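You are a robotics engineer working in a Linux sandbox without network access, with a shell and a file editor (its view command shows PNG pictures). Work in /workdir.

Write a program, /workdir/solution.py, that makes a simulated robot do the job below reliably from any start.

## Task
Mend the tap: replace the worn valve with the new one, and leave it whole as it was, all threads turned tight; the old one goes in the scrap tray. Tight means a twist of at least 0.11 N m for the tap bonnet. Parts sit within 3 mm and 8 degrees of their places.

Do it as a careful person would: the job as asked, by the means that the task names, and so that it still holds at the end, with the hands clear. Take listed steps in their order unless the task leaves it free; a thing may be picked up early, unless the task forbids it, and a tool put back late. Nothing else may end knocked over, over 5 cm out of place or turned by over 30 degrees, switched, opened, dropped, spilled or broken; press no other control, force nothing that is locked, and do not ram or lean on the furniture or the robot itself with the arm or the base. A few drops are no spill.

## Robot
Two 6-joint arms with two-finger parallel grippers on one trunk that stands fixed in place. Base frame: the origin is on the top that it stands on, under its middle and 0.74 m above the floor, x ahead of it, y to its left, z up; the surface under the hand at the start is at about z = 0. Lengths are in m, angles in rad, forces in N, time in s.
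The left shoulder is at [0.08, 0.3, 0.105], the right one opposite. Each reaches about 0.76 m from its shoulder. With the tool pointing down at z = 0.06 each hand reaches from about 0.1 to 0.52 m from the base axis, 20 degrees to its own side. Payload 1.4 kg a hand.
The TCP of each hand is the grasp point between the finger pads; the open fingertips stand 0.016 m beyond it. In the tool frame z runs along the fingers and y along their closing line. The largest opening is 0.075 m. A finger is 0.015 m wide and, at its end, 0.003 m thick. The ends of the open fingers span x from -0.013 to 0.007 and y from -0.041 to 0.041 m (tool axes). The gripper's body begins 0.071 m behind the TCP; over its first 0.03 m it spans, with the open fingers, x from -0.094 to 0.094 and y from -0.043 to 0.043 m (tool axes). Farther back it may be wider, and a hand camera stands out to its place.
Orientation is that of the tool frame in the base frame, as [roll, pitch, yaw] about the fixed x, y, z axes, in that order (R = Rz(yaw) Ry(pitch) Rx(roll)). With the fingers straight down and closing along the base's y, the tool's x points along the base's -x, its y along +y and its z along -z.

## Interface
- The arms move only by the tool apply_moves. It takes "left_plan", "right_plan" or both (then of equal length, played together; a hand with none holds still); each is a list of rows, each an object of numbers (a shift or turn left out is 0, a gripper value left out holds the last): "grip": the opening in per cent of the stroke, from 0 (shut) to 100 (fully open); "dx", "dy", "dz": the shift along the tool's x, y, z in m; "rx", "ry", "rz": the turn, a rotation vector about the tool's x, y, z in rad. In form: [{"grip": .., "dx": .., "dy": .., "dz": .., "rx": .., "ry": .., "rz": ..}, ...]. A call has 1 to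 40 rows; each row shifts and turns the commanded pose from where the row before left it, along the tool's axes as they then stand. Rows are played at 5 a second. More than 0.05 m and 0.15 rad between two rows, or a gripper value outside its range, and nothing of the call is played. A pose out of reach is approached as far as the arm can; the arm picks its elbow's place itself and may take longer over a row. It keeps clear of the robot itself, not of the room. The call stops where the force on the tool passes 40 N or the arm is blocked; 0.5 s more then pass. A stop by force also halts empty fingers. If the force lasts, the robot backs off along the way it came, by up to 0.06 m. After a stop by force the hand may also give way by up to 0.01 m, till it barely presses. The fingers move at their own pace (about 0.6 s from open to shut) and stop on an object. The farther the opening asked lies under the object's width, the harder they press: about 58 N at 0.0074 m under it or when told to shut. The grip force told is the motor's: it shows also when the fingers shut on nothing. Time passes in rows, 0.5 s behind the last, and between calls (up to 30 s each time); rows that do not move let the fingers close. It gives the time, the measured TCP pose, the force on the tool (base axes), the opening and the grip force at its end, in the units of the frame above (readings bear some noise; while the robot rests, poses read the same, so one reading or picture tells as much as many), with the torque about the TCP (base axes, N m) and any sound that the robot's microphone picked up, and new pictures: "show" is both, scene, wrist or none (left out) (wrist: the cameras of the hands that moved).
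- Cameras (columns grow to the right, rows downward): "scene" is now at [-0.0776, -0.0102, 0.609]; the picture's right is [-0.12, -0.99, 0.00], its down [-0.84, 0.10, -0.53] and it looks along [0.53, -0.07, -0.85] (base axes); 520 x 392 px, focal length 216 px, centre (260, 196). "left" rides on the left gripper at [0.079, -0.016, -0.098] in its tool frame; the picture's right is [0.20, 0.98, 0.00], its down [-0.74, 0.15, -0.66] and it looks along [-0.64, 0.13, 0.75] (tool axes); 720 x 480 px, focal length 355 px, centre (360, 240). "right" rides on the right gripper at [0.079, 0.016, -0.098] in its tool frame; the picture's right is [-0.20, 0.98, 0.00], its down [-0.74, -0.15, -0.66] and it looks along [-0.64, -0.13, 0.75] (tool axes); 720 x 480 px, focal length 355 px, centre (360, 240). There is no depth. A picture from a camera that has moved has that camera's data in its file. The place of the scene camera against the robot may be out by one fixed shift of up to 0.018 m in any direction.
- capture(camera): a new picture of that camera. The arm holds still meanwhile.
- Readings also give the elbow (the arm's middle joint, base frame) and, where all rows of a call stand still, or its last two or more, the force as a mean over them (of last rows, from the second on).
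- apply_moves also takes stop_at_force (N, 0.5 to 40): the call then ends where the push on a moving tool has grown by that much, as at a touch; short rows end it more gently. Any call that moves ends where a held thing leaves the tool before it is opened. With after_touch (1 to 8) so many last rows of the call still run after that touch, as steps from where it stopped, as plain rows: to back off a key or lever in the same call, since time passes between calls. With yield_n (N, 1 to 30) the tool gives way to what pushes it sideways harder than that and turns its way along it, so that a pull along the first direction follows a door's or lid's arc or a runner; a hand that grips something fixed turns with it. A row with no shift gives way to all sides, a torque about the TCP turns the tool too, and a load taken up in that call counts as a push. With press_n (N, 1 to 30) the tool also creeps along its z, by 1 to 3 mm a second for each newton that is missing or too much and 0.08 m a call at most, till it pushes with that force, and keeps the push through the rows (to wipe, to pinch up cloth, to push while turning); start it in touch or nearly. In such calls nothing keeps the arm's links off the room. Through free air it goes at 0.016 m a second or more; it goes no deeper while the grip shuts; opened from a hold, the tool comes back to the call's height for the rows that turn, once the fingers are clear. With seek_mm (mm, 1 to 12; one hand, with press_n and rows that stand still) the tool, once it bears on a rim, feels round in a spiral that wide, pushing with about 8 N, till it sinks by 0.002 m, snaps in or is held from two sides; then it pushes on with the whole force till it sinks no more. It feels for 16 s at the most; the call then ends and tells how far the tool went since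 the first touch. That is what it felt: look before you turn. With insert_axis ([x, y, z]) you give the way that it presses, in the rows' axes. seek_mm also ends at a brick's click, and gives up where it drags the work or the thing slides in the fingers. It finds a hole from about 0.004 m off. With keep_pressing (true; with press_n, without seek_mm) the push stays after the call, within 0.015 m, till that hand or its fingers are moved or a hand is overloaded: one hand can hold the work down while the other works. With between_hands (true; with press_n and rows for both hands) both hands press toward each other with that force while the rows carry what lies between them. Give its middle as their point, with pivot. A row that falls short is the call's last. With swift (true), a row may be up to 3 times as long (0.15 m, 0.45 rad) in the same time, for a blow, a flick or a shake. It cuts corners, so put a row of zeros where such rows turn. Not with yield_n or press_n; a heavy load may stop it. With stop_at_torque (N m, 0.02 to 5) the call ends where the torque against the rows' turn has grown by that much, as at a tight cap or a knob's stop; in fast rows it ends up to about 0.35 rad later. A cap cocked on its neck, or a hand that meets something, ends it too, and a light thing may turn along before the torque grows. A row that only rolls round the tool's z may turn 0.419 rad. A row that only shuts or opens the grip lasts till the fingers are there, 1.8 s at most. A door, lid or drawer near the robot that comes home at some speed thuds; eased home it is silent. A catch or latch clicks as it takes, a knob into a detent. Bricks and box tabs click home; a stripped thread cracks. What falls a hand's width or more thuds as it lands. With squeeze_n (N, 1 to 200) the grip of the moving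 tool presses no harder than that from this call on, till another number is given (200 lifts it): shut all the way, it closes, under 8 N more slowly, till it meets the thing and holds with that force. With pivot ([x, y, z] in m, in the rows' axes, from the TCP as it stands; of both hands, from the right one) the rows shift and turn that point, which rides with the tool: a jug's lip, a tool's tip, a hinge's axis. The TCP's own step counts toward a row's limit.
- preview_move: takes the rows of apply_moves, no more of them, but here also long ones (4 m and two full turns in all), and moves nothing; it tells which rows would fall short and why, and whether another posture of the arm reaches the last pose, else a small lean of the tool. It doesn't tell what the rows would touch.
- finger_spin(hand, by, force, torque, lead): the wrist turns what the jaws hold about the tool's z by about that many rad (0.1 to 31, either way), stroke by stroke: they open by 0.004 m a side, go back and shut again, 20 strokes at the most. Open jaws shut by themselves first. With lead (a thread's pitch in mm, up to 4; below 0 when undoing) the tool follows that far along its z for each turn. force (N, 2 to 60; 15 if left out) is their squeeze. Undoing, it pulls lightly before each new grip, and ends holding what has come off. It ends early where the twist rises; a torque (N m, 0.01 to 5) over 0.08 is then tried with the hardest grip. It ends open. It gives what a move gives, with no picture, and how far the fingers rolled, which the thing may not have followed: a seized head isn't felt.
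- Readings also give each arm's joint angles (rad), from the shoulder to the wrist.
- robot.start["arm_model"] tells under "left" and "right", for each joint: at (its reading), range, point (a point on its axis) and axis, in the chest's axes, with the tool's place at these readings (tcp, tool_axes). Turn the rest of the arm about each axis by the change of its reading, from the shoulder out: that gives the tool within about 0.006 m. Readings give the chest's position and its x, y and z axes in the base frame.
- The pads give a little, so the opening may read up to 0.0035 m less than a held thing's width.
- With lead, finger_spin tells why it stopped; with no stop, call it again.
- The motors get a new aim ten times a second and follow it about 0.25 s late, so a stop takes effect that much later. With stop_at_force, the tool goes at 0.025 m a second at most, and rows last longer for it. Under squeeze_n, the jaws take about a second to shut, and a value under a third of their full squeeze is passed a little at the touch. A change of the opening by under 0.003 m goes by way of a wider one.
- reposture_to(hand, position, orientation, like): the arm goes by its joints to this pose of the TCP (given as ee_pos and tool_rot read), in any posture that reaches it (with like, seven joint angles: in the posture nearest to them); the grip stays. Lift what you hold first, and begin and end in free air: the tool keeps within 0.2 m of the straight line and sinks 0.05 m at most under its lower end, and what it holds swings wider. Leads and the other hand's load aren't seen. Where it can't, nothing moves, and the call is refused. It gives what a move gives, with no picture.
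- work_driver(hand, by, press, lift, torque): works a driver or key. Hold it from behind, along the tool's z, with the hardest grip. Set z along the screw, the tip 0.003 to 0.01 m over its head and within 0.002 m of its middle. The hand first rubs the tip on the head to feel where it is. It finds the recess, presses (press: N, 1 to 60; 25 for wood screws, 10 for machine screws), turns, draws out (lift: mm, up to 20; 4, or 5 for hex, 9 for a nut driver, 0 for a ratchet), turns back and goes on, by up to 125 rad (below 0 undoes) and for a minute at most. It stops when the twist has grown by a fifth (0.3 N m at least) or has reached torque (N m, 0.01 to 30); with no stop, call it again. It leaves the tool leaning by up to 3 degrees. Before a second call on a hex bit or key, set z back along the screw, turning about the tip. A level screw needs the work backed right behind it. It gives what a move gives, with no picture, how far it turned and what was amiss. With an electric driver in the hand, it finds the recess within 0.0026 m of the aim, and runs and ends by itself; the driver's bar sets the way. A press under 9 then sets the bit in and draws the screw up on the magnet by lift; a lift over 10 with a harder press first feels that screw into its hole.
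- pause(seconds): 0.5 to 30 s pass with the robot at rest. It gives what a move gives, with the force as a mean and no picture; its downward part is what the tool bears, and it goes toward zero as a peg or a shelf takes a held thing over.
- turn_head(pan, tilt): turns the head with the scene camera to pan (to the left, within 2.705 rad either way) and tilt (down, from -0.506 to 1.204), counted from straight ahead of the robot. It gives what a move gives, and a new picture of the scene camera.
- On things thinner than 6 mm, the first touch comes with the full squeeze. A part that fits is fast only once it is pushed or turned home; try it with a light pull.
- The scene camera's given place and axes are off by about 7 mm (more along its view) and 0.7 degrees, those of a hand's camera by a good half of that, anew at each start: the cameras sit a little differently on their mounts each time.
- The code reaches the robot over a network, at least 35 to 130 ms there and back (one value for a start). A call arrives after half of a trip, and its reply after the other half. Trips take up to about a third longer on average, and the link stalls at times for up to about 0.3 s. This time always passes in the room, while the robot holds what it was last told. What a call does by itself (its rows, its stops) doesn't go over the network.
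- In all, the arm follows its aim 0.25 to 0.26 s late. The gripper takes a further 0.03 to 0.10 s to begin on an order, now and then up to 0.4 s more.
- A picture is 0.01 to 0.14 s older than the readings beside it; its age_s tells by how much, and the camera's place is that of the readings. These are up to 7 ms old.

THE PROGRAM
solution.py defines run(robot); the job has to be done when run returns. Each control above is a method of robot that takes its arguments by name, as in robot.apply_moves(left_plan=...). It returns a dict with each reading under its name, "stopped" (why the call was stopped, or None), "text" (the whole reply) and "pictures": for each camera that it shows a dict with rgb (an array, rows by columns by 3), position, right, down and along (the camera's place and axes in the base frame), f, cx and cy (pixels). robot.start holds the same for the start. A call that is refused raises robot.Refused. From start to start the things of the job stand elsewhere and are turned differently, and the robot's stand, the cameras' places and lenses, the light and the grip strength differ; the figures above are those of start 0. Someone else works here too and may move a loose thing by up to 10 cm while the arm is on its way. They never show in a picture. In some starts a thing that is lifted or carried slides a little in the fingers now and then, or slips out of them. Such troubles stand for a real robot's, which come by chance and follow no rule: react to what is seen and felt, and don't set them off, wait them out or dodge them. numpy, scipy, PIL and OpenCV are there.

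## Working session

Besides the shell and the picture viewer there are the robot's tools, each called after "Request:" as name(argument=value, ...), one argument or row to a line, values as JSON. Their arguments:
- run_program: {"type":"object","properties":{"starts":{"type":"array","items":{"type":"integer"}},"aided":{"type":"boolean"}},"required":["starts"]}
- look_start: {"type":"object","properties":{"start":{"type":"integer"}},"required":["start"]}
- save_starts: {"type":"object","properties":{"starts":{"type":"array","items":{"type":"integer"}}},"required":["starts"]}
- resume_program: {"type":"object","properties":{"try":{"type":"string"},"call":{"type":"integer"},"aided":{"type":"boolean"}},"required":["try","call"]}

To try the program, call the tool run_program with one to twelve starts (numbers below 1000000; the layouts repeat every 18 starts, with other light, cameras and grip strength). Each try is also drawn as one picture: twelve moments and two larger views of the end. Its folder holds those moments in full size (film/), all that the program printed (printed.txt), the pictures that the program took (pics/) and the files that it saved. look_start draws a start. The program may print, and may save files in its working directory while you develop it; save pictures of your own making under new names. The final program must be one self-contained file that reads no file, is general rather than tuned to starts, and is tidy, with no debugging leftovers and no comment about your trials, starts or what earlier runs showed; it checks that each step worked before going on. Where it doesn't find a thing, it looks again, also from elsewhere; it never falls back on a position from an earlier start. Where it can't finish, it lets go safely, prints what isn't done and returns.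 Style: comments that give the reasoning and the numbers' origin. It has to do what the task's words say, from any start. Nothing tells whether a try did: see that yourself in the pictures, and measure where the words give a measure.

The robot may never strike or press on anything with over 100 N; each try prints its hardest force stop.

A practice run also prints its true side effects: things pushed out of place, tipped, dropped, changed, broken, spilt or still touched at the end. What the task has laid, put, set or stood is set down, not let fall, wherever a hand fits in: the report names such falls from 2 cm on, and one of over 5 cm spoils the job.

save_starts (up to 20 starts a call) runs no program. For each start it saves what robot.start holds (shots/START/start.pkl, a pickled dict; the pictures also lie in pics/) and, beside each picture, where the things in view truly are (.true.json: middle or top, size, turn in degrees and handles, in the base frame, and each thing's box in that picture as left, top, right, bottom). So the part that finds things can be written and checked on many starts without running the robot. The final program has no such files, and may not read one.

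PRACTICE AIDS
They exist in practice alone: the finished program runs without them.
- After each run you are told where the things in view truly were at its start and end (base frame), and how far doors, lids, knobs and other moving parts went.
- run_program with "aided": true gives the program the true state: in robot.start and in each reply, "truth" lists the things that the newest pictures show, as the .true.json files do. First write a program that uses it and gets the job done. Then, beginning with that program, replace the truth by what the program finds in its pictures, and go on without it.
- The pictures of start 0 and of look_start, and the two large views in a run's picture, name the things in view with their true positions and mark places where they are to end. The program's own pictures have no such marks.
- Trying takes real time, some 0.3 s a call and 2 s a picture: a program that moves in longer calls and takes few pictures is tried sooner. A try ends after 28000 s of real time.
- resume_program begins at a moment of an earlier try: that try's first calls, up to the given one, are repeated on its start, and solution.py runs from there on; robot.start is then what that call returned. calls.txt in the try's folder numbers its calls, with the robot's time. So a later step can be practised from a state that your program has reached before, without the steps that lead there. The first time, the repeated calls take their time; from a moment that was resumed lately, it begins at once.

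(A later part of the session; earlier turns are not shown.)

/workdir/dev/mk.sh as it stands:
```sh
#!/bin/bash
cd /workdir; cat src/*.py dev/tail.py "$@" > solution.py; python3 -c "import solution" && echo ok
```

```bash
cd /workdir && cat src/40_eyes.py
```

```text
# ---------------------------------------------------------------- knowing where things are

CLEAR = 0.4  # a part counts as seen where this share of its edge points finds a step
SURE = 0.6   # a find this good ends a search; chance edges reach a little over CLEAR
STRIPES = 0.055  # the slope across the spring's coils is 0.07 or more
# Ranges of log(red / blue). White and steel stay under 0.1; brown is over 0.3 even in the hand's shadow.
GREY, BROWN, BLUE = (-0.3, 0.3), (0.22, 3), (-3, -0.35)


class Thing:
    """Something loose on the bench."""

    def __init__(self, name, shape):
        self.name, self.shape = name, shape
        self.place = None  # its pose, while it is known to be on the bench
        self.last = None   # where it was when it went missing


class Part(Thing):
    """A part of the tap. Lengths go in as mm.

    seat: its foot's height in the whole tap.
    entry: the height at which its foot, coming down, first meets what it fits.
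    slack: how far off the axis it still goes in.
    width: across the pads.
    hold: how far over its foot the pads take it; the fingertips then stay
        2 mm or more off the bench and the tap's rim.
    rise: how far over its seat it can come to rest.
    """

    def __init__(self, name, shape, seat, entry, slack, width, hold,
                 rise=0, tint=GREY, coiled=False, bladed=False):
        super().__init__(name, shape)
        self.seat, self.entry, self.slack = seat * MM, entry * MM, slack * MM
        self.width, self.hold, self.rise = width * MM, hold * MM, rise * MM
        self.tint, self.coiled, self.bladed = tint, coiled, bladed
        # 8 mm to spare on each side, and at least enough for the camera to see between the fingers.
        self.opening = max(self.width + 16 * MM, 36 * MM)
        self.corners = np.vstack(shape.corners)
        self.middle = UP * self.corners[:, 2].max() / 2
        self.level = self.seat  # its foot's height, while it is on the tap
        self.heading = 0.0      # how far it is turned there
        self.cov = None         # of its place
        self.gripped = None     # its pose in the tool's frame when the fingers shut
        self.in_hand = None     # the same as last seen

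    def rests(self, fallen):
        """The ways it can be turned on the bench, 15 degrees apart."""
        turns = [rot(UP * yaw) for yaw in np.radians(range(0, 360, 15))]
        if fallen:
            return [R @ rot([0, np.pi / 2, 0]) for R in turns]
        return turns if self.bladed else turns[:1]

    def resting(self, spot, R):
        """Its pose when, turned by R, it touches a level surface with its middle over a spot."""
        return pose(spot - R @ self.middle * [1, 1, 0] - UP * (self.corners @ R[2]).min(), R)

    def coloured(self, tint):
        return (self.tint[0] < tint) & (tint < self.tint[1])

    def looks_right(self, view, T):
        """Does the picture have the part's colour there, and the spring's stripes?"""
        points = carried(T, np.vstack([(c + c.mean(0)) / 2 for c in self.shape.corners]))
        if self.coiled:
            points = view.front(T, 6, 3, 20)
            if view.usual(view.slope, points, self.shape) < STRIPES:
                return False
        return self.coloured(view.usual(view.tint, points, self.shape))


class Eyes:
    """The hand's camera, kept true by the fingers and the tap that it sees."""

    def __init__(self, arm, bench, stack, loose, tray):
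        self.arm, self.bench, self.tray = arm, bench, tray
        self.stack, self.parts, self.held = stack, stack + loose, None
        self.untouched = len(stack)  # so many parts still sit as they were found
        self.facing = 0.0  # the tap's heading; its lever's blade points the opposite way
        self.shapes = {}

    def on_bench(self):
        return [thing for thing in self.parts + [self.tray] if thing.place is not None]

    def unstack(self, part):
        self.stack.remove(part)
        self.untouched = min(self.untouched, len(self.stack))

    def tap(self, state=None):
        return upright([*(self.arm.state if state is None else state)[TAP], 0], self.facing)

    def tap_shape(self, parts):
        """The tap with these parts on it. The bonnet hides the two below it."""
        key = tuple(part.name for part in parts)
        if key not in self.shapes:
            covered = "bonnet" in key
            self.shapes[key] = shape = stand_shape(bare=not covered)
            for part in parts[2 if covered else 0:]:
                shape.add(part.shape, part.seat)
        return self.shapes[key]

    def snap(self):
        picture = self.arm.robot.capture(camera="right")["pictures"]["right"]
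        return self.aimed(View(picture, None))

    def aimed(self, view):
        """Set a view's camera and screens from what is known now."""
        arm = self.arm
        view.camera = arm.tool() @ arm.seat()
        view.screens = {thing.name: (thing.shape, thing.place) for thing in self.on_bench()}
        view.screens["fingers"] = (finger_shape(arm.width), arm.tool())
        view.screens["tap"] = (self.tap_shape(self.stack[:self.untouched]), self.tap())
        for part in self.stack[self.untouched:]:
            view.screens[part.name] = (part.shape, self.tap() @ upright(UP * part.level, part.heading))
        if self.held:
            view.screens[self.held.name] = (self.held.shape, arm.tool() @ self.held.in_hand)
        return view

    def calibrate(self, view, shape, place, noise, nudges=None, reach=0):
        """Fit a shape whose pose is place(state); learn from it if the fit is a clear one."""
        arm = self.arm
        T, G = place(arm.state), []
        for e in 1e-5 * np.eye(17):
            state = arm.state + e
            seen_as = view.camera @ inv(arm.tool(state) @ arm.seat(state)) @ place(state)
            G.append(gap(T, seen_as) / 1e-5)
        G = np.array(G).T
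        prior = G @ arm.cov @ G.T + noise
        first = None if nudges is None else view.search(shape, T, nudges, reach)
        d, after, share = view.fit(shape, T, prior, first)
        # A wrong fit finds steps under a third of its points at most. 30 lies
        # beyond the 99.99 % point of chi-square with six degrees of freedom.
        good = share > 0.4 and d @ np.linalg.solve(prior, d) < 30
        if good:
            arm.learn(G, d, prior, after)
            self.aimed(view)
        return good

    def see_fingers(self, view, search=False):
        """Learn the camera's seat from the fingers. At first it may be 9 mm out, hence the search."""
        steps = np.arange(-9, 10, 3) * MM
        nudges = [np.r_[d, 0, 0, 0] for d in grid(steps, steps, steps)] if search else None
        shape = view.screens["fingers"][0]
        view.screens = {}
        good = self.calibrate(view, shape, self.arm.tool, spread(0.15, 0.15, 0.001), nudges, 3)
        self.aimed(view)
        return good

    def find_tap(self, view):
        """Take each blue patch for the lever, and try the tap at its rough place and heading."""
        lever = self.stack[-1]
        for blob in view.blobs(view.blue(), 600):
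            patch = view.on_level(blob, PATCH[2]).mean(0)
            view.screens = {}
            offset = pose(UP * lever.seat - PATCH)
            places = [upright(patch, yaw) @ offset for yaw in np.arange(-3.1, 3.2, 0.05)]
            place = max(places, key=lambda T: view.slide(lever.shape, T, 12).max())
            # Up to 10 degrees may be the arm's own error. Booking it there keeps
            # the hand's idea of the bench in line with the head's.
            self.facing = heading(place) * (abs(heading(place)) > np.radians(10))
            self.arm.state[TAP] = place[:2, 3]
            if self.see_tap(self.aimed(view), reach=30):
                return True
        return False

    def see_tap(self, view, reach=0):
        """Learn from the tap in a picture. With reach (px), it is first searched for."""
        shape, nudges = view.screens["tap"][0], None
        if reach:
            turns, top = np.radians([-4, -2, 0, 2, 4]), pose(UP * 0.12)
            nudges = [gap(self.tap(), nudged(self.tap() @ top, np.r_[0, 0, d]) @ inv(top))
                      for d in grid(np.array([-8, 0, 8]) * MM, turns, turns, turns[::2])]
        elif len(view.edges(shape, self.tap())[0]) < 100:
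            return False
        # What the arm's model leaves unexplained from one picture to the next.
        return self.calibrate(view, shape, self.tap, spread(0.35, 0.35, 0.002, 0.002), nudges, reach)

    def look(self):
        """A new picture, used on the tap and the held part. The arm's error drifts a little with posture."""
        view = self.snap()
        self.arm.cov[SHIFT, SHIFT] += np.eye(3) * (0.15 * MM) ** 2
        self.see_tap(view)
        if self.held:
            self.see_held(view)
        return view

    @staticmethod
    def match(view, part, T, prior, reach=0, nudges=np.zeros((1, 6))):
        """Fit a part near T. Gives its pose, covariance and share; the share is 0 for a wrong look."""
        first = view.search(part.shape, T, nudges, reach) if reach else np.zeros(6)
        if part.bladed:
            # The lever's round hub fits at any heading, so its blade gets a search of its own.
            first = view.search(part.shape, T, first + grid(*[[0]] * 5, np.arange(-0.4, 0.41, 0.04)), 3)
            prior = prior + spread(0, 0, 0, 0.2)
        # A part's size in the picture tells little of its distance: blur and
        # the spring's coils change it. So the fit is free along the line of sight.
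        ray = np.r_[carried(T, part.middle) - view.camera[:3, 3], 0, 0, 0]
        loose = prior + np.outer(ray, ray) * (0.04 if part.coiled else 0.01) ** 2
        d, after, share = view.fit(part.shape, T, loose, first)
        share *= part.looks_right(view, nudged(T, d))
        K = prior @ np.linalg.inv(loose)
        return nudged(T, K @ d), prior - K @ (loose - after) @ K.T, share

    def see(self, view, part, reach=0):
        """Is a loose part where it is thought to be? If so, its place gets more exact."""
        T, cov, share = self.match(view, part, part.place, part.cov + spread(0.4, 0.15, 0.003), reach)
        if share > CLEAR:
            part.place, part.cov = T, cov
        return share > CLEAR

    def see_held(self, view):
        """Measure the held part in the fingers. It can slide along the pads and turn between them."""
        part, tool = self.held, self.arm.tool()
        T, (x, y, z) = tool @ part.gripped, tool[:3, :3].T
        ways = np.array([np.r_[x, 0, 0, 0], np.r_[z, 0, 0, 0], np.r_[np.cross(y, (T - tool)[:3, 3]), y]])
        play = spread(0.3, 0.3, 0.01, 0.2)
        snug, slid = (ways.T @ np.diag(np.square(sizes)) @ ways + play
                      for sizes in ([1.5 * MM, MM, 0.03], [2 * MM, 5 * MM, 0.15]))
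        seen, _, share = self.match(view, part, T, snug, 6)
        d = gap(T, seen)
        if share > CLEAR and d @ np.linalg.solve(snug, d) < 16:
            part.in_hand = inv(tool) @ seen
            return True
        nudges = grid([0], np.arange(-4, 13, 4) * MM, np.arange(-0.3, 0.31, 0.1)) @ ways
        seen, _, share = self.match(view, part, T, slid, 12, nudges)
        if share > CLEAR:
            part.in_hand = part.gripped = inv(tool) @ seen
        return share > CLEAR

    def see_on_tap(self, view, part):
        """Does a part stand on the tap's axis? If so, it goes on the stack as it is seen."""
        T = raised(self.tap(), part.seat)
        if part.coiled:
            # Little of the spring's outline shows over the rim. But it is darker than
            # the white neck by 0.6 or more in log brightness, a white stem by under 0.25.
            coils, neck = view.front(T, 6, 11, 21), view.front(self.tap(), 13.2, 85, 94)
            dark = np.median(view.sample(view.light, neck)) - np.median(view.sample(view.light, coils))
            seen = dark > 0.43 and np.median(view.sample(view.tint, coils)) < GREY[1]
        else:
            fits = [self.match(view, part, raised(T, rise), spread(0.4, 4, 0.005, 0.1))
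                    for rise in np.arange(0, part.rise + MM, 2 * MM)]
            T, _, share = max(fits, key=lambda fit: fit[2])
            seen = share > CLEAR
        if seen:
            part.level = np.clip(T[2, 3], part.seat, part.seat + part.rise)
            part.heading = wrap(heading(T) - self.facing) * part.bladed
            self.stack.append(part)
        return seen

    def find(self, view, thing, least=SURE, fallen=False):
        """Look all over a picture for the tray or a loose part; gives the share of a find, else 0."""
        if thing is self.tray:
            return float(self.find_tray(view))
        part, guesses = thing, []
        view.screens.pop(part.name, None)
        if part.tint is BROWN and self.find_in_tray(view, part):
            return 1.0
        for spot in self.busy_spots(view, part):
            for R in part.rests(fallen):
                T = part.resting(spot * [1, 1, 0], R)
                middle, score = carried(T, part.middle), view.slide(part.shape, T, 24)
                shift = np.array(np.unravel_index(score.argmax(), score.shape))[::-1] - 24
                moved = view.on_level(view.project(middle) + shift, middle[2])
                guesses.append((score.max(), pose(moved - middle) @ T))
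        guesses.sort(key=lambda guess: -guess[0])
        guesses = [T for _, T in guesses[:40] if view.in_sight(part.shape, T) > 0.7]
        fits = [self.match(view, part, T, spread(4, 1.2, 0.01 + 0.12 * fallen, 0.15)) for T in guesses[:10]]
        for T, cov, share in sorted(fits, key=lambda fit: -fit[2]):
            if share > least and view.stands_out(part.shape, T, part.coloured(view.tint)):
                part.place, part.cov = T, cov + spread(2, 0.5, 0.01)
                return share
        return 0.0

    def busy_spots(self, view, part):
        """Points of the bench, 40 px apart, near which something unknown of the part's colour shows."""
        strange = (view.slope > 0.02) & part.coloured(view.tint) & ~view.covered(5)
        busy = cv2.boxFilter(strange.astype(np.float32), -1, (41, 41), normalize=False)
        anchors = grid(np.arange(20, busy.shape[1], 40), np.arange(20, busy.shape[0], 40))
        spots = view.on_level(anchors[busy[anchors[:, 1], anchors[:, 0]] > 30], part.middle[2])
        near = np.linalg.norm(spots - view.camera[:3, 3], axis=1) < 0.42
        return spots[near & self.bench.on_top(spots)]

    def find_tray(self, view):
        """The tray's place from a red patch of its size that the picture's border does not cut."""
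        for blob in view.blobs(view.red(), 200):
            outline = view.on_level(cv2.convexHull(blob)[:, 0], 12 * MM)[:, :2] / MM
            middle, (a, b), angle = cv2.minAreaRect(outline.astype(np.float32))
            if view.within(blob, 1).all() and 70 < min(a, b) < 115 and 95 < max(a, b) < 145:
                self.tray.place = upright([*np.array(middle) * MM, 0], np.radians(angle + 90 * (a > b)))
                return True
        return False

    def find_in_tray(self, view, part):
        """In the tray the worn valve may lie anyhow and half hidden, so its colour has to do."""
        for blob in view.blobs(view.brown() & ~view.covered(3, self.tray.shape), 250):
            spot = view.on_level(blob, 14 * MM).mean(0)
            if self.in_tray(spot):
                part.place = upright([*spot[:2], 4 * MM])
                return True
        return False

    def in_tray(self, point):
        """Is a point between the tray's walls, and no higher than the middle of a part standing there?"""
        place = self.tray.place
        return place is not None and (np.abs(carried(inv(place), point)) < np.array([37, 49, 35]) * MM).all()

    def see_tray(self, view, unseen=False):
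        """Is the tray's floor red where it is thought to be? unseen: the answer if too little is in sight."""
        floor = carried(self.tray.place, grid(np.arange(-24, 25, 8), np.arange(-32, 33, 8), [4]) * MM)
        in_sight = view.sample(view.covered(3, self.tray.shape), floor, 1) == 0
        return view.sample(view.red(), floor[in_sight]).mean() > 0.85 if in_sight.sum() > 8 else unseen

    @staticmethod
    def see_room(view, spot):
        """Is the bench bare within 25 mm of a spot, as far as it is in sight?"""
        disc = Shape()
        disc.rod(25, 0, 1)
        return view.plain(view.painted([(disc, pose(spot))], 0) & ~view.covered(5)) > 0.95
```

```bash
cd /workdir && cat src/70_job.py
```

```text
# ---------------------------------------------------------------- the job

PITCH = 2 * MM      # of the bonnet's right-hand thread
THREAD = 6 * MM     # three turns
HALF_STROKE = 1.8   # the wrist rolls 2.06 rad either way
# The wrist's friction reads as 0.05 to 0.1 N m, so this is well over the 0.11 asked for.
TIGHT = 0.27
# Reach, bearing and roll of poses from which the hand's camera covers the whole bench.
LOOKOUTS = [(0.2, 0.9, 0), (0.28, 0.6, 0), (0.13, 1.2, -0.6), (0.28, 1.2, 0.6), (0.13, 0, 1.2),
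            (0.28, 0.6, -0.6), (0.28, 1.2, 1.2), (0.2, 0, -1.2), (0.28, 0.9, -1.8), (0.28, 0.3, -1.2)]


class Job:
    """The steps of the repair, and what to do when one fails."""

    def __init__(self, robot):
        self.arm = Arm(robot)
        valve = dict(seat=73, entry=95, slack=1.2, width=7.8, hold=32)
        self.worn = Part("worn valve", valve_shape(), **valve, tint=BROWN)
        self.valve = Part("new valve", valve_shape(), **valve)
        self.spring = Part("spring", spring_shape(), seat=89, entry=120, slack=1.6, width=13, hold=15,
                           coiled=True)
        self.bonnet = Part("bonnet", bonnet_shape(), seat=84, entry=95, slack=0.7, width=36, hold=9, rise=11)
        self.lever = Part("lever", lever_shape(), seat=111.5, entry=125.5, slack=1, width=28.2, hold=8,
                          rise=4, tint=BLUE, bladed=True)
        self.tray = Thing("scrap tray", tray_shape())
        self.bench = Bench(robot.turn_head(pan=-0.45, tilt=1.1)["pictures"]["scene"])
        self.eyes = Eyes(self.arm, self.bench, [self.worn, self.spring, self.bonnet, self.lever],
                         [self.valve], self.tray)
        self.hand = Hand(self.arm, self.eyes)
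        self.tried = []  # the tool poses of pick-ups so far: a second attempt comes from another side

    # -------------------------------------------------------- looking

    def over_tap(self, roll):
        p = self.eyes.tap()[:3, 3]
        return tool_at(p + UP * CRUISE, self.arm.bearing(p) + roll)

    def lookout(self, reach, bearing, roll):
        return upright(self.arm.points[0] * [1, 1, 0], bearing) @ tool_at([reach, 0, CRUISE], roll)

    def find_tap(self):
        """Find the tap by its blue lever: where the head saw one, else anywhere within reach."""
        arm, eyes, bench = self.arm, self.eyes, self.bench
        for spot in bench.levers(arm.points[0])[:2] + [self.lookout(*at)[:3, 3] for at in LOOKOUTS[:5]]:
            # The arm may still be 15 mm out, so this first look is from higher up.
            self.hand.travel(tool_at([*spot[:2], 0.19], arm.bearing(spot)), STROKE, 0.19)
            view = eyes.snap()
            if not eyes.see_fingers(view):
                eyes.see_fingers(view, search=True)
            if eyes.find_tap(view):
                return spot
        raise Trouble("the tap was not found")

    def survey(self):
        """Find everything. Seeing the tap from very different postures also calibrates the arm."""
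        arm, eyes, bench = self.arm, self.eyes, self.bench
        eyes.see_fingers(eyes.snap(), search=True)
        spot = self.find_tap()
        bearing, seen = arm.bearing(eyes.tap()[:3, 3]), 0
        for T in (self.over_tap(-1.2), self.lookout(0.13, bearing, 0), self.lookout(0.3, bearing + 0.6, -1.9),
                  self.over_tap(0.3), self.over_tap(1.5)):
            self.hand.travel(T)
            view = eyes.snap()
            eyes.see_fingers(view)
            seen += eyes.see_tap(view, reach=12) or eyes.see_tap(view)
            if self.valve.place is None:
                eyes.find(view, self.valve)
        if seen < 3:
            raise Trouble("the tap was not seen well enough to work on it")
        bench.shift(carried(eyes.tap(), PATCH) - spot)
        eyes.find_tray(bench.view)
        for thing in (self.tray, self.valve):
            if thing.place is None:
                self.search(thing)

    def search(self, thing):
        """Look from one place after another, first from those that face where it last was."""
        if thing.place is not None:
            thing.last, thing.place = thing.place[:3, 3], None
        poses = [self.lookout(*at) for at in LOOKOUTS]
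        if thing.last is not None:
            # The middle of the picture falls on the bench 0.12 m ahead of the fingers.
            poses.sort(key=lambda T: np.linalg.norm((carried(T, [-0.12, 0, 0]) - thing.last)[:2]))
        best, views = CLEAR + 0.05, []
        for T in poses:
            self.hand.travel(T, None if self.eyes.held else STROKE)
            views.append(self.eyes.look())
            best = max(best, self.eyes.find(views[-1], thing, best))
            if best > SURE:
                return
        # Look-alikes are commoner for a part on its side, so that comes last.
        # A lever on its side or back could not be put on again by one hand.
        for view in views if thing not in (self.tray, self.lever) else ():
            best = max(best, self.eyes.find(view, thing, best, fallen=True))
        if thing.place is None:
            raise Trouble(f"the {thing.name} was not found")

    def check_place(self, part, reach):
        """Is a loose part where it is thought to be? If not, it is looked for."""
        view = self.eyes.look()
        if self.eyes.see(view, part, reach):
            return True
        if not self.eyes.find(view, part):
            self.search(part)
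        return False

    def see_on_tap(self, part):
        """Look for a part on the tap, from up to three sides."""
        eyes = self.eyes
        if part in eyes.stack:
            eyes.unstack(part)
        for roll in (0.0, -1.0, 1.0):
            self.hand.travel(self.over_tap(roll), STROKE)
            if eyes.see_on_tap(eyes.look(), part):
                return True
        return False

    # -------------------------------------------------------- on the bench

    def grasps(self, part, opening):
        """(cost, tool pose) options for a loose part.

        Most of all the fingers should be along its axis. Then the lever's blade should
        point back, the camera have a clear view, and the wrist be near its middle.
        """
        hand, place = self.hand, part.place
        yaws, pitches = np.arange(0, 2 * np.pi, 0.2), [0, -0.25, 0.25, -0.5, 0.5]
        if lying(place):
            yaws = np.arctan2(place[1, 2], place[0, 2]) + np.array([0, np.pi])
            pitches = np.linspace(-0.6, 0.6, 13)
        elif part.bladed:
            yaws = heading(place) + np.array([0, -0.35, 0.35, np.pi])
        for yaw, pitch in grid(yaws, pitches):
            T = hand.off_bench(hand.grasp(part, place, yaw, pitch), opening, 2 * MM)
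            # Leaning toward a lying part's foot, the fingers would shut on that.
            if T is not None and askew(inv(T) @ place) < 1.65:
                cost = 6 * askew(inv(T) @ place) + 0.5 * abs(wrap(yaw - self.arm.bearing(T[:3, 3])))
                cost += 3 * part.bladed * abs(wrap(yaw - heading(place)))
                cost += 2 * sum(alike(T, other) for other in self.tried)
                yield cost - 3 * hand.in_sight(raised(T, 0.02), part, place), T

    def pick_up(self, part):
        """Come down on a loose part, looking on the way, for someone may move it."""
        arm, hand = self.arm, self.hand
        if part.place is None:
            self.search(part)
        # Close to other things, a narrow opening may still get in.
        for opening, clear in ((part.opening, 4 * MM), (part.width + 9 * MM, 0)):
            T = hand.choose(self.grasps(part, opening), opening, part, clear)
            if T is not None:
                break
        else:
            self.search(part)
            raise Trouble(f"the {part.name} is out of reach")
        self.tried.append(T)
        grasp = inv(part.place) @ T
        hand.travel(T, opening)
        for height, reach in ((75 * MM, 12), (30 * MM, 4), (0, 0)):
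            arm.move(raised(part.place @ grasp, height), pace=12 * MM)
            if not self.check_place(part, reach):
                raise Trouble(f"the {part.name} was not where it had been")
        arm.trim(part.place @ grasp)
        hand.close_on(part, part.place)
        arm.move(raised(arm.tool(), 20 * MM), pace=8 * MM)
        hand.look()

    def stand(self, part, spot, least):
        """The best tool pose for standing the held part on a spot, or None.

        A part that was taken lying needs a hand that leans far over. Where the
        bench is in the way of that, the part is let go tilted and rocks upright.
        """
        hand, bearing, options = self.hand, self.arm.bearing(spot), []
        lean = np.arctan2(-part.in_hand[0, 2], -part.in_hand[2, 2])
        for yaw, tilt in grid(np.arange(0, 2 * np.pi, 0.3), np.linspace(0, lean, 1 + int(abs(lean) / 0.1))):
            T = part.resting(spot, rot(UP * yaw) @ rot(part.in_hand[1, :3] * tilt)) @ inv(part.in_hand)
            T = hand.off_bench(T, part.opening, 0)
            if T is not None:
                # The lever is to be taken again with its blade toward the arm.
                roll = wrap((yaw if part.bladed else yaw_of(T)) - bearing)
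                options.append((20 * abs(tilt) + 0.5 * abs(roll), T))
        return hand.choose(options, part.opening, least=least)

    def set_down(self, part, T):
        """Lower the held part from over the tool pose T until it stands, and let go."""
        arm, eyes, hand = self.arm, self.eyes, self.hand
        if askew(part.in_hand) > ASKEW:
            hand.travel(T)
        arm.move(raised(T, 15 * MM), pace=15 * MM)
        view = hand.look()
        if part is self.worn and not eyes.see_tray(view, unseen=True):
            raise Trouble("the scrap tray is not where it had been")
        hand.lower(T, 7 * MM)
        place = arm.tool() @ part.in_hand
        hand.let_go(part)
        part.place = upright([*place[:2, 3], carried(place, part.corners)[:, 2].min()], heading(place))
        part.cov = spread(2, 0.5, 0.02, 0.05)
        arm.move(raised(arm.tool(), 25 * MM), pace=8 * MM)
        self.check_place(part, 6)

    def free_spots(self, part, bare):
        """Spots for the held part with so much bare bench round them, the best first.

        The hand reaches straight down from 0.17 to 0.38 m off the arm's foot. Near the
        tap the arm's errors are known best, but the hand needs 0.1 m beside its bracket.
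        """
        spots = grid(np.arange(0.1, 0.4, 0.01), np.arange(-0.33, 0.05, 0.01), [0.0])
        reach = np.linalg.norm((spots - self.arm.points[0])[:, :2], axis=1)
        cost = away = np.linalg.norm(spots - carried(self.eyes.tap(), [0.015, 0, 0]), axis=1)
        if askew(part.in_hand) > ASKEW:
            # A leaning hand needs all the room it can get, also from the robot's trunk.
            others = [np.linalg.norm(spots - thing.place[:3, 3], axis=1) for thing in self.eyes.on_bench()]
            cost = -np.min([away - 0.05, reach - 0.15, *others], 0)
        good = (self.bench.free(spots) > bare) & (reach > 0.17) & (reach < 0.38) & (away > 0.1)
        return spots[good][np.argsort(cost[good])][::2]

    def park(self, part):
        """Stand the held part on bare bench: a hand's room from everything, or else a finger's."""
        taken = [thing.place[:3, 3] for thing in self.eyes.on_bench()]
        for bare, apart, clear in ((0.03, 0.085, 12 * MM), (0.015, 0.05, 4 * MM)):
            for spot in self.free_spots(part, bare):
                if any(np.linalg.norm(spot - other) < apart for other in taken):
                    continue
                T = self.stand(part, spot, clear)
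                if T is None:
                    continue
                if self.eyes.see_room(self.hand.look_down(spot, T), spot):
                    self.set_down(part, T)
                    return
                taken.append(spot)
        raise Trouble(f"there is no room to set the {part.name} down")

    def scrap(self, part):
        """Stand the held part in the middle of the tray, whose floor is 4 mm thick."""
        eyes, hand, tray = self.eyes, self.hand, self.tray
        for _ in range(3):
            if tray.place is not None:
                spot = carried(tray.place, UP * 4 * MM)
                T = self.stand(part, spot, 4 * MM)
                if T is not None and eyes.see_tray(hand.look_down(spot, T)):
                    break
            self.search(tray)
        else:
            raise Trouble("the scrap tray is out of reach")
        self.set_down(part, T)
        if not self.scrapped(part):
            raise Trouble(f"the {part.name} is not in the tray")

    def scrapped(self, part):
        return part.place is not None and self.eyes.in_tray(carried(part.place, part.middle))

    # -------------------------------------------------------- at the tap

    def grip_on_tap(self, part, roll, height=CRUISE):
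        """Grip the tap's top part where it sits. Height 0: the open fingers are round it already."""
        arm, eyes, hand = self.arm, self.eyes, self.hand
        yaw = eyes.facing if part is self.lever else arm.bearing(eyes.tap()[:3, 3]) + roll

        def goal(over=0.0):
            return hand.grasp(part, raised(eyes.tap(), part.level + over), yaw)
        hand.travel(goal(), part.opening, height)
        if height:
            arm.move(goal(10 * MM), pace=10 * MM)
            eyes.look()
            arm.move(goal(), pace=4 * MM)
        arm.trim(goal())
        hand.close_on(part, eyes.tap() @ upright(UP * part.level, part.heading))

    def turn_bonnet(self, angle, pace, push=0.0):
        """Turn the held bonnet round the tap's axis, following the thread."""
        arm, axis, part = self.arm, self.eyes.tap(), self.bonnet
        T, n = inv(axis) @ raised(arm.tool(), -push), int(np.ceil(abs(angle) / pace))
        angles = angle * np.arange(1, n + 1) / n
        arm.follow([axis @ upright(UP * PITCH * a / (2 * np.pi), a) @ T for a in angles], free=False)
        part.level = np.clip(part.level + PITCH * angle / (2 * np.pi), part.seat, part.seat + THREAD)

    def undo_bonnet(self):
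        """Stroke by stroke, until the bonnet follows a light pull (6 mm of aim, about 8 N)."""
        arm, part = self.arm, self.bonnet
        for stroke in range(9):
            self.grip_on_tap(part, -HALF_STROKE, 0 if stroke else CRUISE)
            self.turn_bonnet(2 * HALF_STROKE, 0.14)
            if part.level > part.seat + THREAD - MM:
                T = arm.tool()
                arm.move(raised(T, 6 * MM), pace=2 * MM, free=False)
                if arm.tool()[2, 3] - T[2, 3] > 4 * MM:
                    return
            self.hand.let_go(part)
        raise Trouble("the bonnet does not come undone")

    def take_off(self, part):
        """Lift the tap's top part off, slowly while it is still guided. The lever pops off at 5 to 8 N."""
        arm, hand = self.arm, self.hand
        if part is self.bonnet:
            self.undo_bonnet()
        else:
            self.grip_on_tap(part, 0.0)
        arm.move(raised(arm.tool(), max(part.entry - part.level, 0) + 3 * MM), pace=3 * MM, free=False)
        self.eyes.unstack(part)
        hand.travel(arm.tool())
        hand.look()

    def lead_in(self, part, roll, level):
        """Bring the held part down into its place until it rests, with its foot at that level.

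        A part that misses is lifted and tried a little aside, in a widening
        spiral; dragged over the rim it would tilt in the fingers.
        """
        arm, eyes, hand = self.arm, self.eyes, self.hand
        yaw = 0.0  # of the part on the tap: only the lever's matters, the others suit the wrist
        if part is not self.lever:
            yaw = arm.bearing(eyes.tap()[:3, 3]) + roll - yaw_of(inv(part.in_hand)) - eyes.facing

        def goal(level, aside=np.zeros(3)):
            return eyes.tap() @ upright(aside + UP * level, yaw) @ inv(part.in_hand)
        if askew(part.in_hand) > ASKEW or arm.room(arm.solve(goal(level))) < 0.01:
            raise Trouble(f"the {part.name} is held awkwardly")
        hand.travel(goal(level))
        hand.look()
        for attempt in range(14):
            arm.move(goal(part.entry + 4 * MM), pace=4 * MM)
            hand.look()
            aside = rot(UP * 2.4 * attempt)[:, 0] * 0.6 * part.slack * np.sqrt(max(attempt - 1, 0))
            arm.trim(goal(part.entry + 2 * MM, aside), 0.35 * MM, part.in_hand[:3, 3])
            arm.dip(arm.tool()[2, 3] - goal(part.entry - 3 * MM)[2, 3])
            if hand.lower(goal(level, aside)) < 2 * MM:
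                part.level = level
                eyes.stack.append(part)
                return goal(level)
        raise Trouble(f"the {part.name} does not go into its place")

    def snap_on(self, part):
        """Press the lever home, in steps of about 5 N, until it is heard to snap."""
        self.arm.heard = ""
        T = self.lead_in(part, 0.0, part.seat + MM)
        for beyond in (10, 15, 20):
            self.hand.lower(T, beyond * MM)
            if "snap" in self.arm.heard:
                return
        raise Trouble("the lever does not snap on")

    def screw_on(self, part):
        """Turn the bonnet down under a light push: quickly at first, then feeling for the twist."""
        arm, twist = self.arm, 0.0
        self.lead_in(part, HALF_STROKE, part.seat + THREAD)
        for stroke in range(8):
            if stroke:
                self.hand.let_go(part)
                self.grip_on_tap(part, HALF_STROKE, 0)
            left, push = 2 * HALF_STROKE, 3 * MM
            while left > 0.01:
                # The twist rises over the last 0.4 rad, and steeply at the very end.
                step = 1.2 if part.level > part.seat + 1.5 * MM else 0.15 if twist < 0.14 else 0.05
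                self.turn_bonnet(-min(step, left), 0.14 if step > 1 else 0.075, push)
                left, push, twist = left - step, 0.0, max(twist, arm.reply["right_ft_torque"][2])
                if twist > TIGHT:
                    return
        raise Trouble("the bonnet does not get tight")

    # -------------------------------------------------------- the steps

    def remove(self, part):
        """A part that has fallen on the bench may stay there, unless it is the worn valve."""
        if part in self.eyes.stack:
            self.take_off(part)
        elif part is self.worn and not self.scrapped(part):
            self.pick_up(part)
        else:
            return
        (self.scrap if part is self.worn else self.park)(part)

    def install(self, part):
        """Put a part on the tap, and see that it sits within 3 mm and 5 degrees (the task allows 8)."""
        if part in self.eyes.stack:
            self.take_off(part)
        else:
            self.pick_up(part)
        if part is self.bonnet:
            self.screw_on(part)
        elif part is self.lever:
            self.snap_on(part)
        else:
            self.lead_in(part, 0.0, part.seat)
        self.hand.let_go(part)
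        if not self.see_on_tap(part) or part.level > part.seat + 3 * MM or abs(part.heading) > 0.09:
            raise Trouble(f"the {part.name} does not sit in its place")
        part.level = part.seat

    def free_hand(self, part):
        """After a trouble: leave the part where it is safe, on the tap or on the bench."""
        arm, eyes, hand = self.arm, self.eyes, self.hand
        if eyes.held and hand.holds(part) and part not in eyes.stack:
            self.park(part)
        elif eyes.held or arm.reply["right_grasp_force"] > 5:
            if part.place is None:
                part.last = arm.tool()[:3, 3]
            hand.let_go(part)
        hand.travel(arm.tool())

    def recover(self, part):
        """After a trouble: empty the hand, and see where the part has got to."""
        self.free_hand(part)
        if part.place is None and not self.see_on_tap(part):
            self.search(part)

    def forget(self):
        """After a survey that failed, nothing that it learnt is trusted."""
        self.arm.forget()
        self.valve.place = self.tray.place = None

    @staticmethod
    def persist(step, recover, attempts, *part):
        """Do a step; after a trouble, recover and begin it anew."""
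        for attempt in range(1, attempts + 1):
            try:
                if attempt > 1:
                    recover(*part)
                return step(*part)
            except Trouble as trouble:
                if attempt == attempts:
                    raise
                print(f"Trying again, since {trouble}.")

    def give_up(self, part):
        """Empty the hand. Failing a good spot, the part goes straight down until something bears it."""
        arm, hand = self.arm, self.hand
        with suppress(Trouble):
            self.free_hand(part)
        with suppress(Trouble):
            if self.eyes.held:
                height = carried(arm.tool() @ part.in_hand, part.corners)[:, 2].min()
                hand.lower(raised(arm.tool(), -height))
                hand.let_go(part)

    def mend(self):
        """All steps in their order; the hand ends 0.1 m over the tap, clear of everything."""
        steps = [(self.remove, part) for part in (self.lever, self.bonnet, self.spring, self.worn)]
        steps += [(self.install, part) for part in (self.valve, self.spring, self.bonnet, self.lever)]
        try:
            self.persist(self.survey, self.forget, 3)
            while steps:
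                self.persist(steps[0][0], self.recover, 8, steps[0][1])
                steps.pop(0)
            print("The tap is mended.")
        except Trouble as trouble:
            print(f"Stopped, since {trouble}. Not done:",
                  ", ".join(f"{step.__name__} the {part.name}" for step, part in steps))
            self.give_up(steps[0][1])
        with suppress(Trouble):
            self.hand.travel(self.arm.tool(), height=0.22)


def run(robot):
    Job(robot).mend()
```

```bash
cd /workdir && dev/mk.sh && tail -5 solution.py && ls runs | tail -8 && cat dev/sum.sh
```

```text
ok
        say(_tb.format_exc()); print(_tb.format_exc()[-600:])
    finally:
        say('cpu',round(_time.process_time()-t0),'pics',sum(len(l[2]['pictures']) for l in LOG))
        st={k:v for k,v in robot.start.items()}
        _pk.dump(dict(start=st,log=LOG,chk=CHK),open('log.pkl','wb')); open('log.txt','w').write('\n'.join(TXT)+'\n')
023_start37
023_start39
023_start41
023_start42
024_start37
024_start39
024_start41
024_start42
#!/bin/bash
# sum.sh 019 : anomalies per start
cd /workdir
for d in $(ls -dv runs/$1_start*); do echo -n "${d#runs/}: "; grep "lead_in\|dip" $d/log.txt | awk '{printf "%s", ($2=="lead_in"? " "substr($3,1,1) : ".")}'; echo -n " tw $(grep twist $d/log.txt | awk '{printf "%s ", $NF}')"; grep "  on_tap" $d/log.txt | sed 's/.*on_tap [a-z ]*//; s/np.float64//g; s/[() ]//g' | tr '\n' ' '; echo -n " cal0:$(grep -c 'cal .* 0 0' $d/log.txt) held0:$(grep -c 'held 0' $d/log.txt) see0:$(grep -c 'see .* 0 0' $d/log.txt) "; grep "TROUBLE\|Trace\| ! " $d/log.txt | grep -v "heard: pop\|heard: snap" | cut -c1-140 | tr '\n' ';'; echo; done
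```

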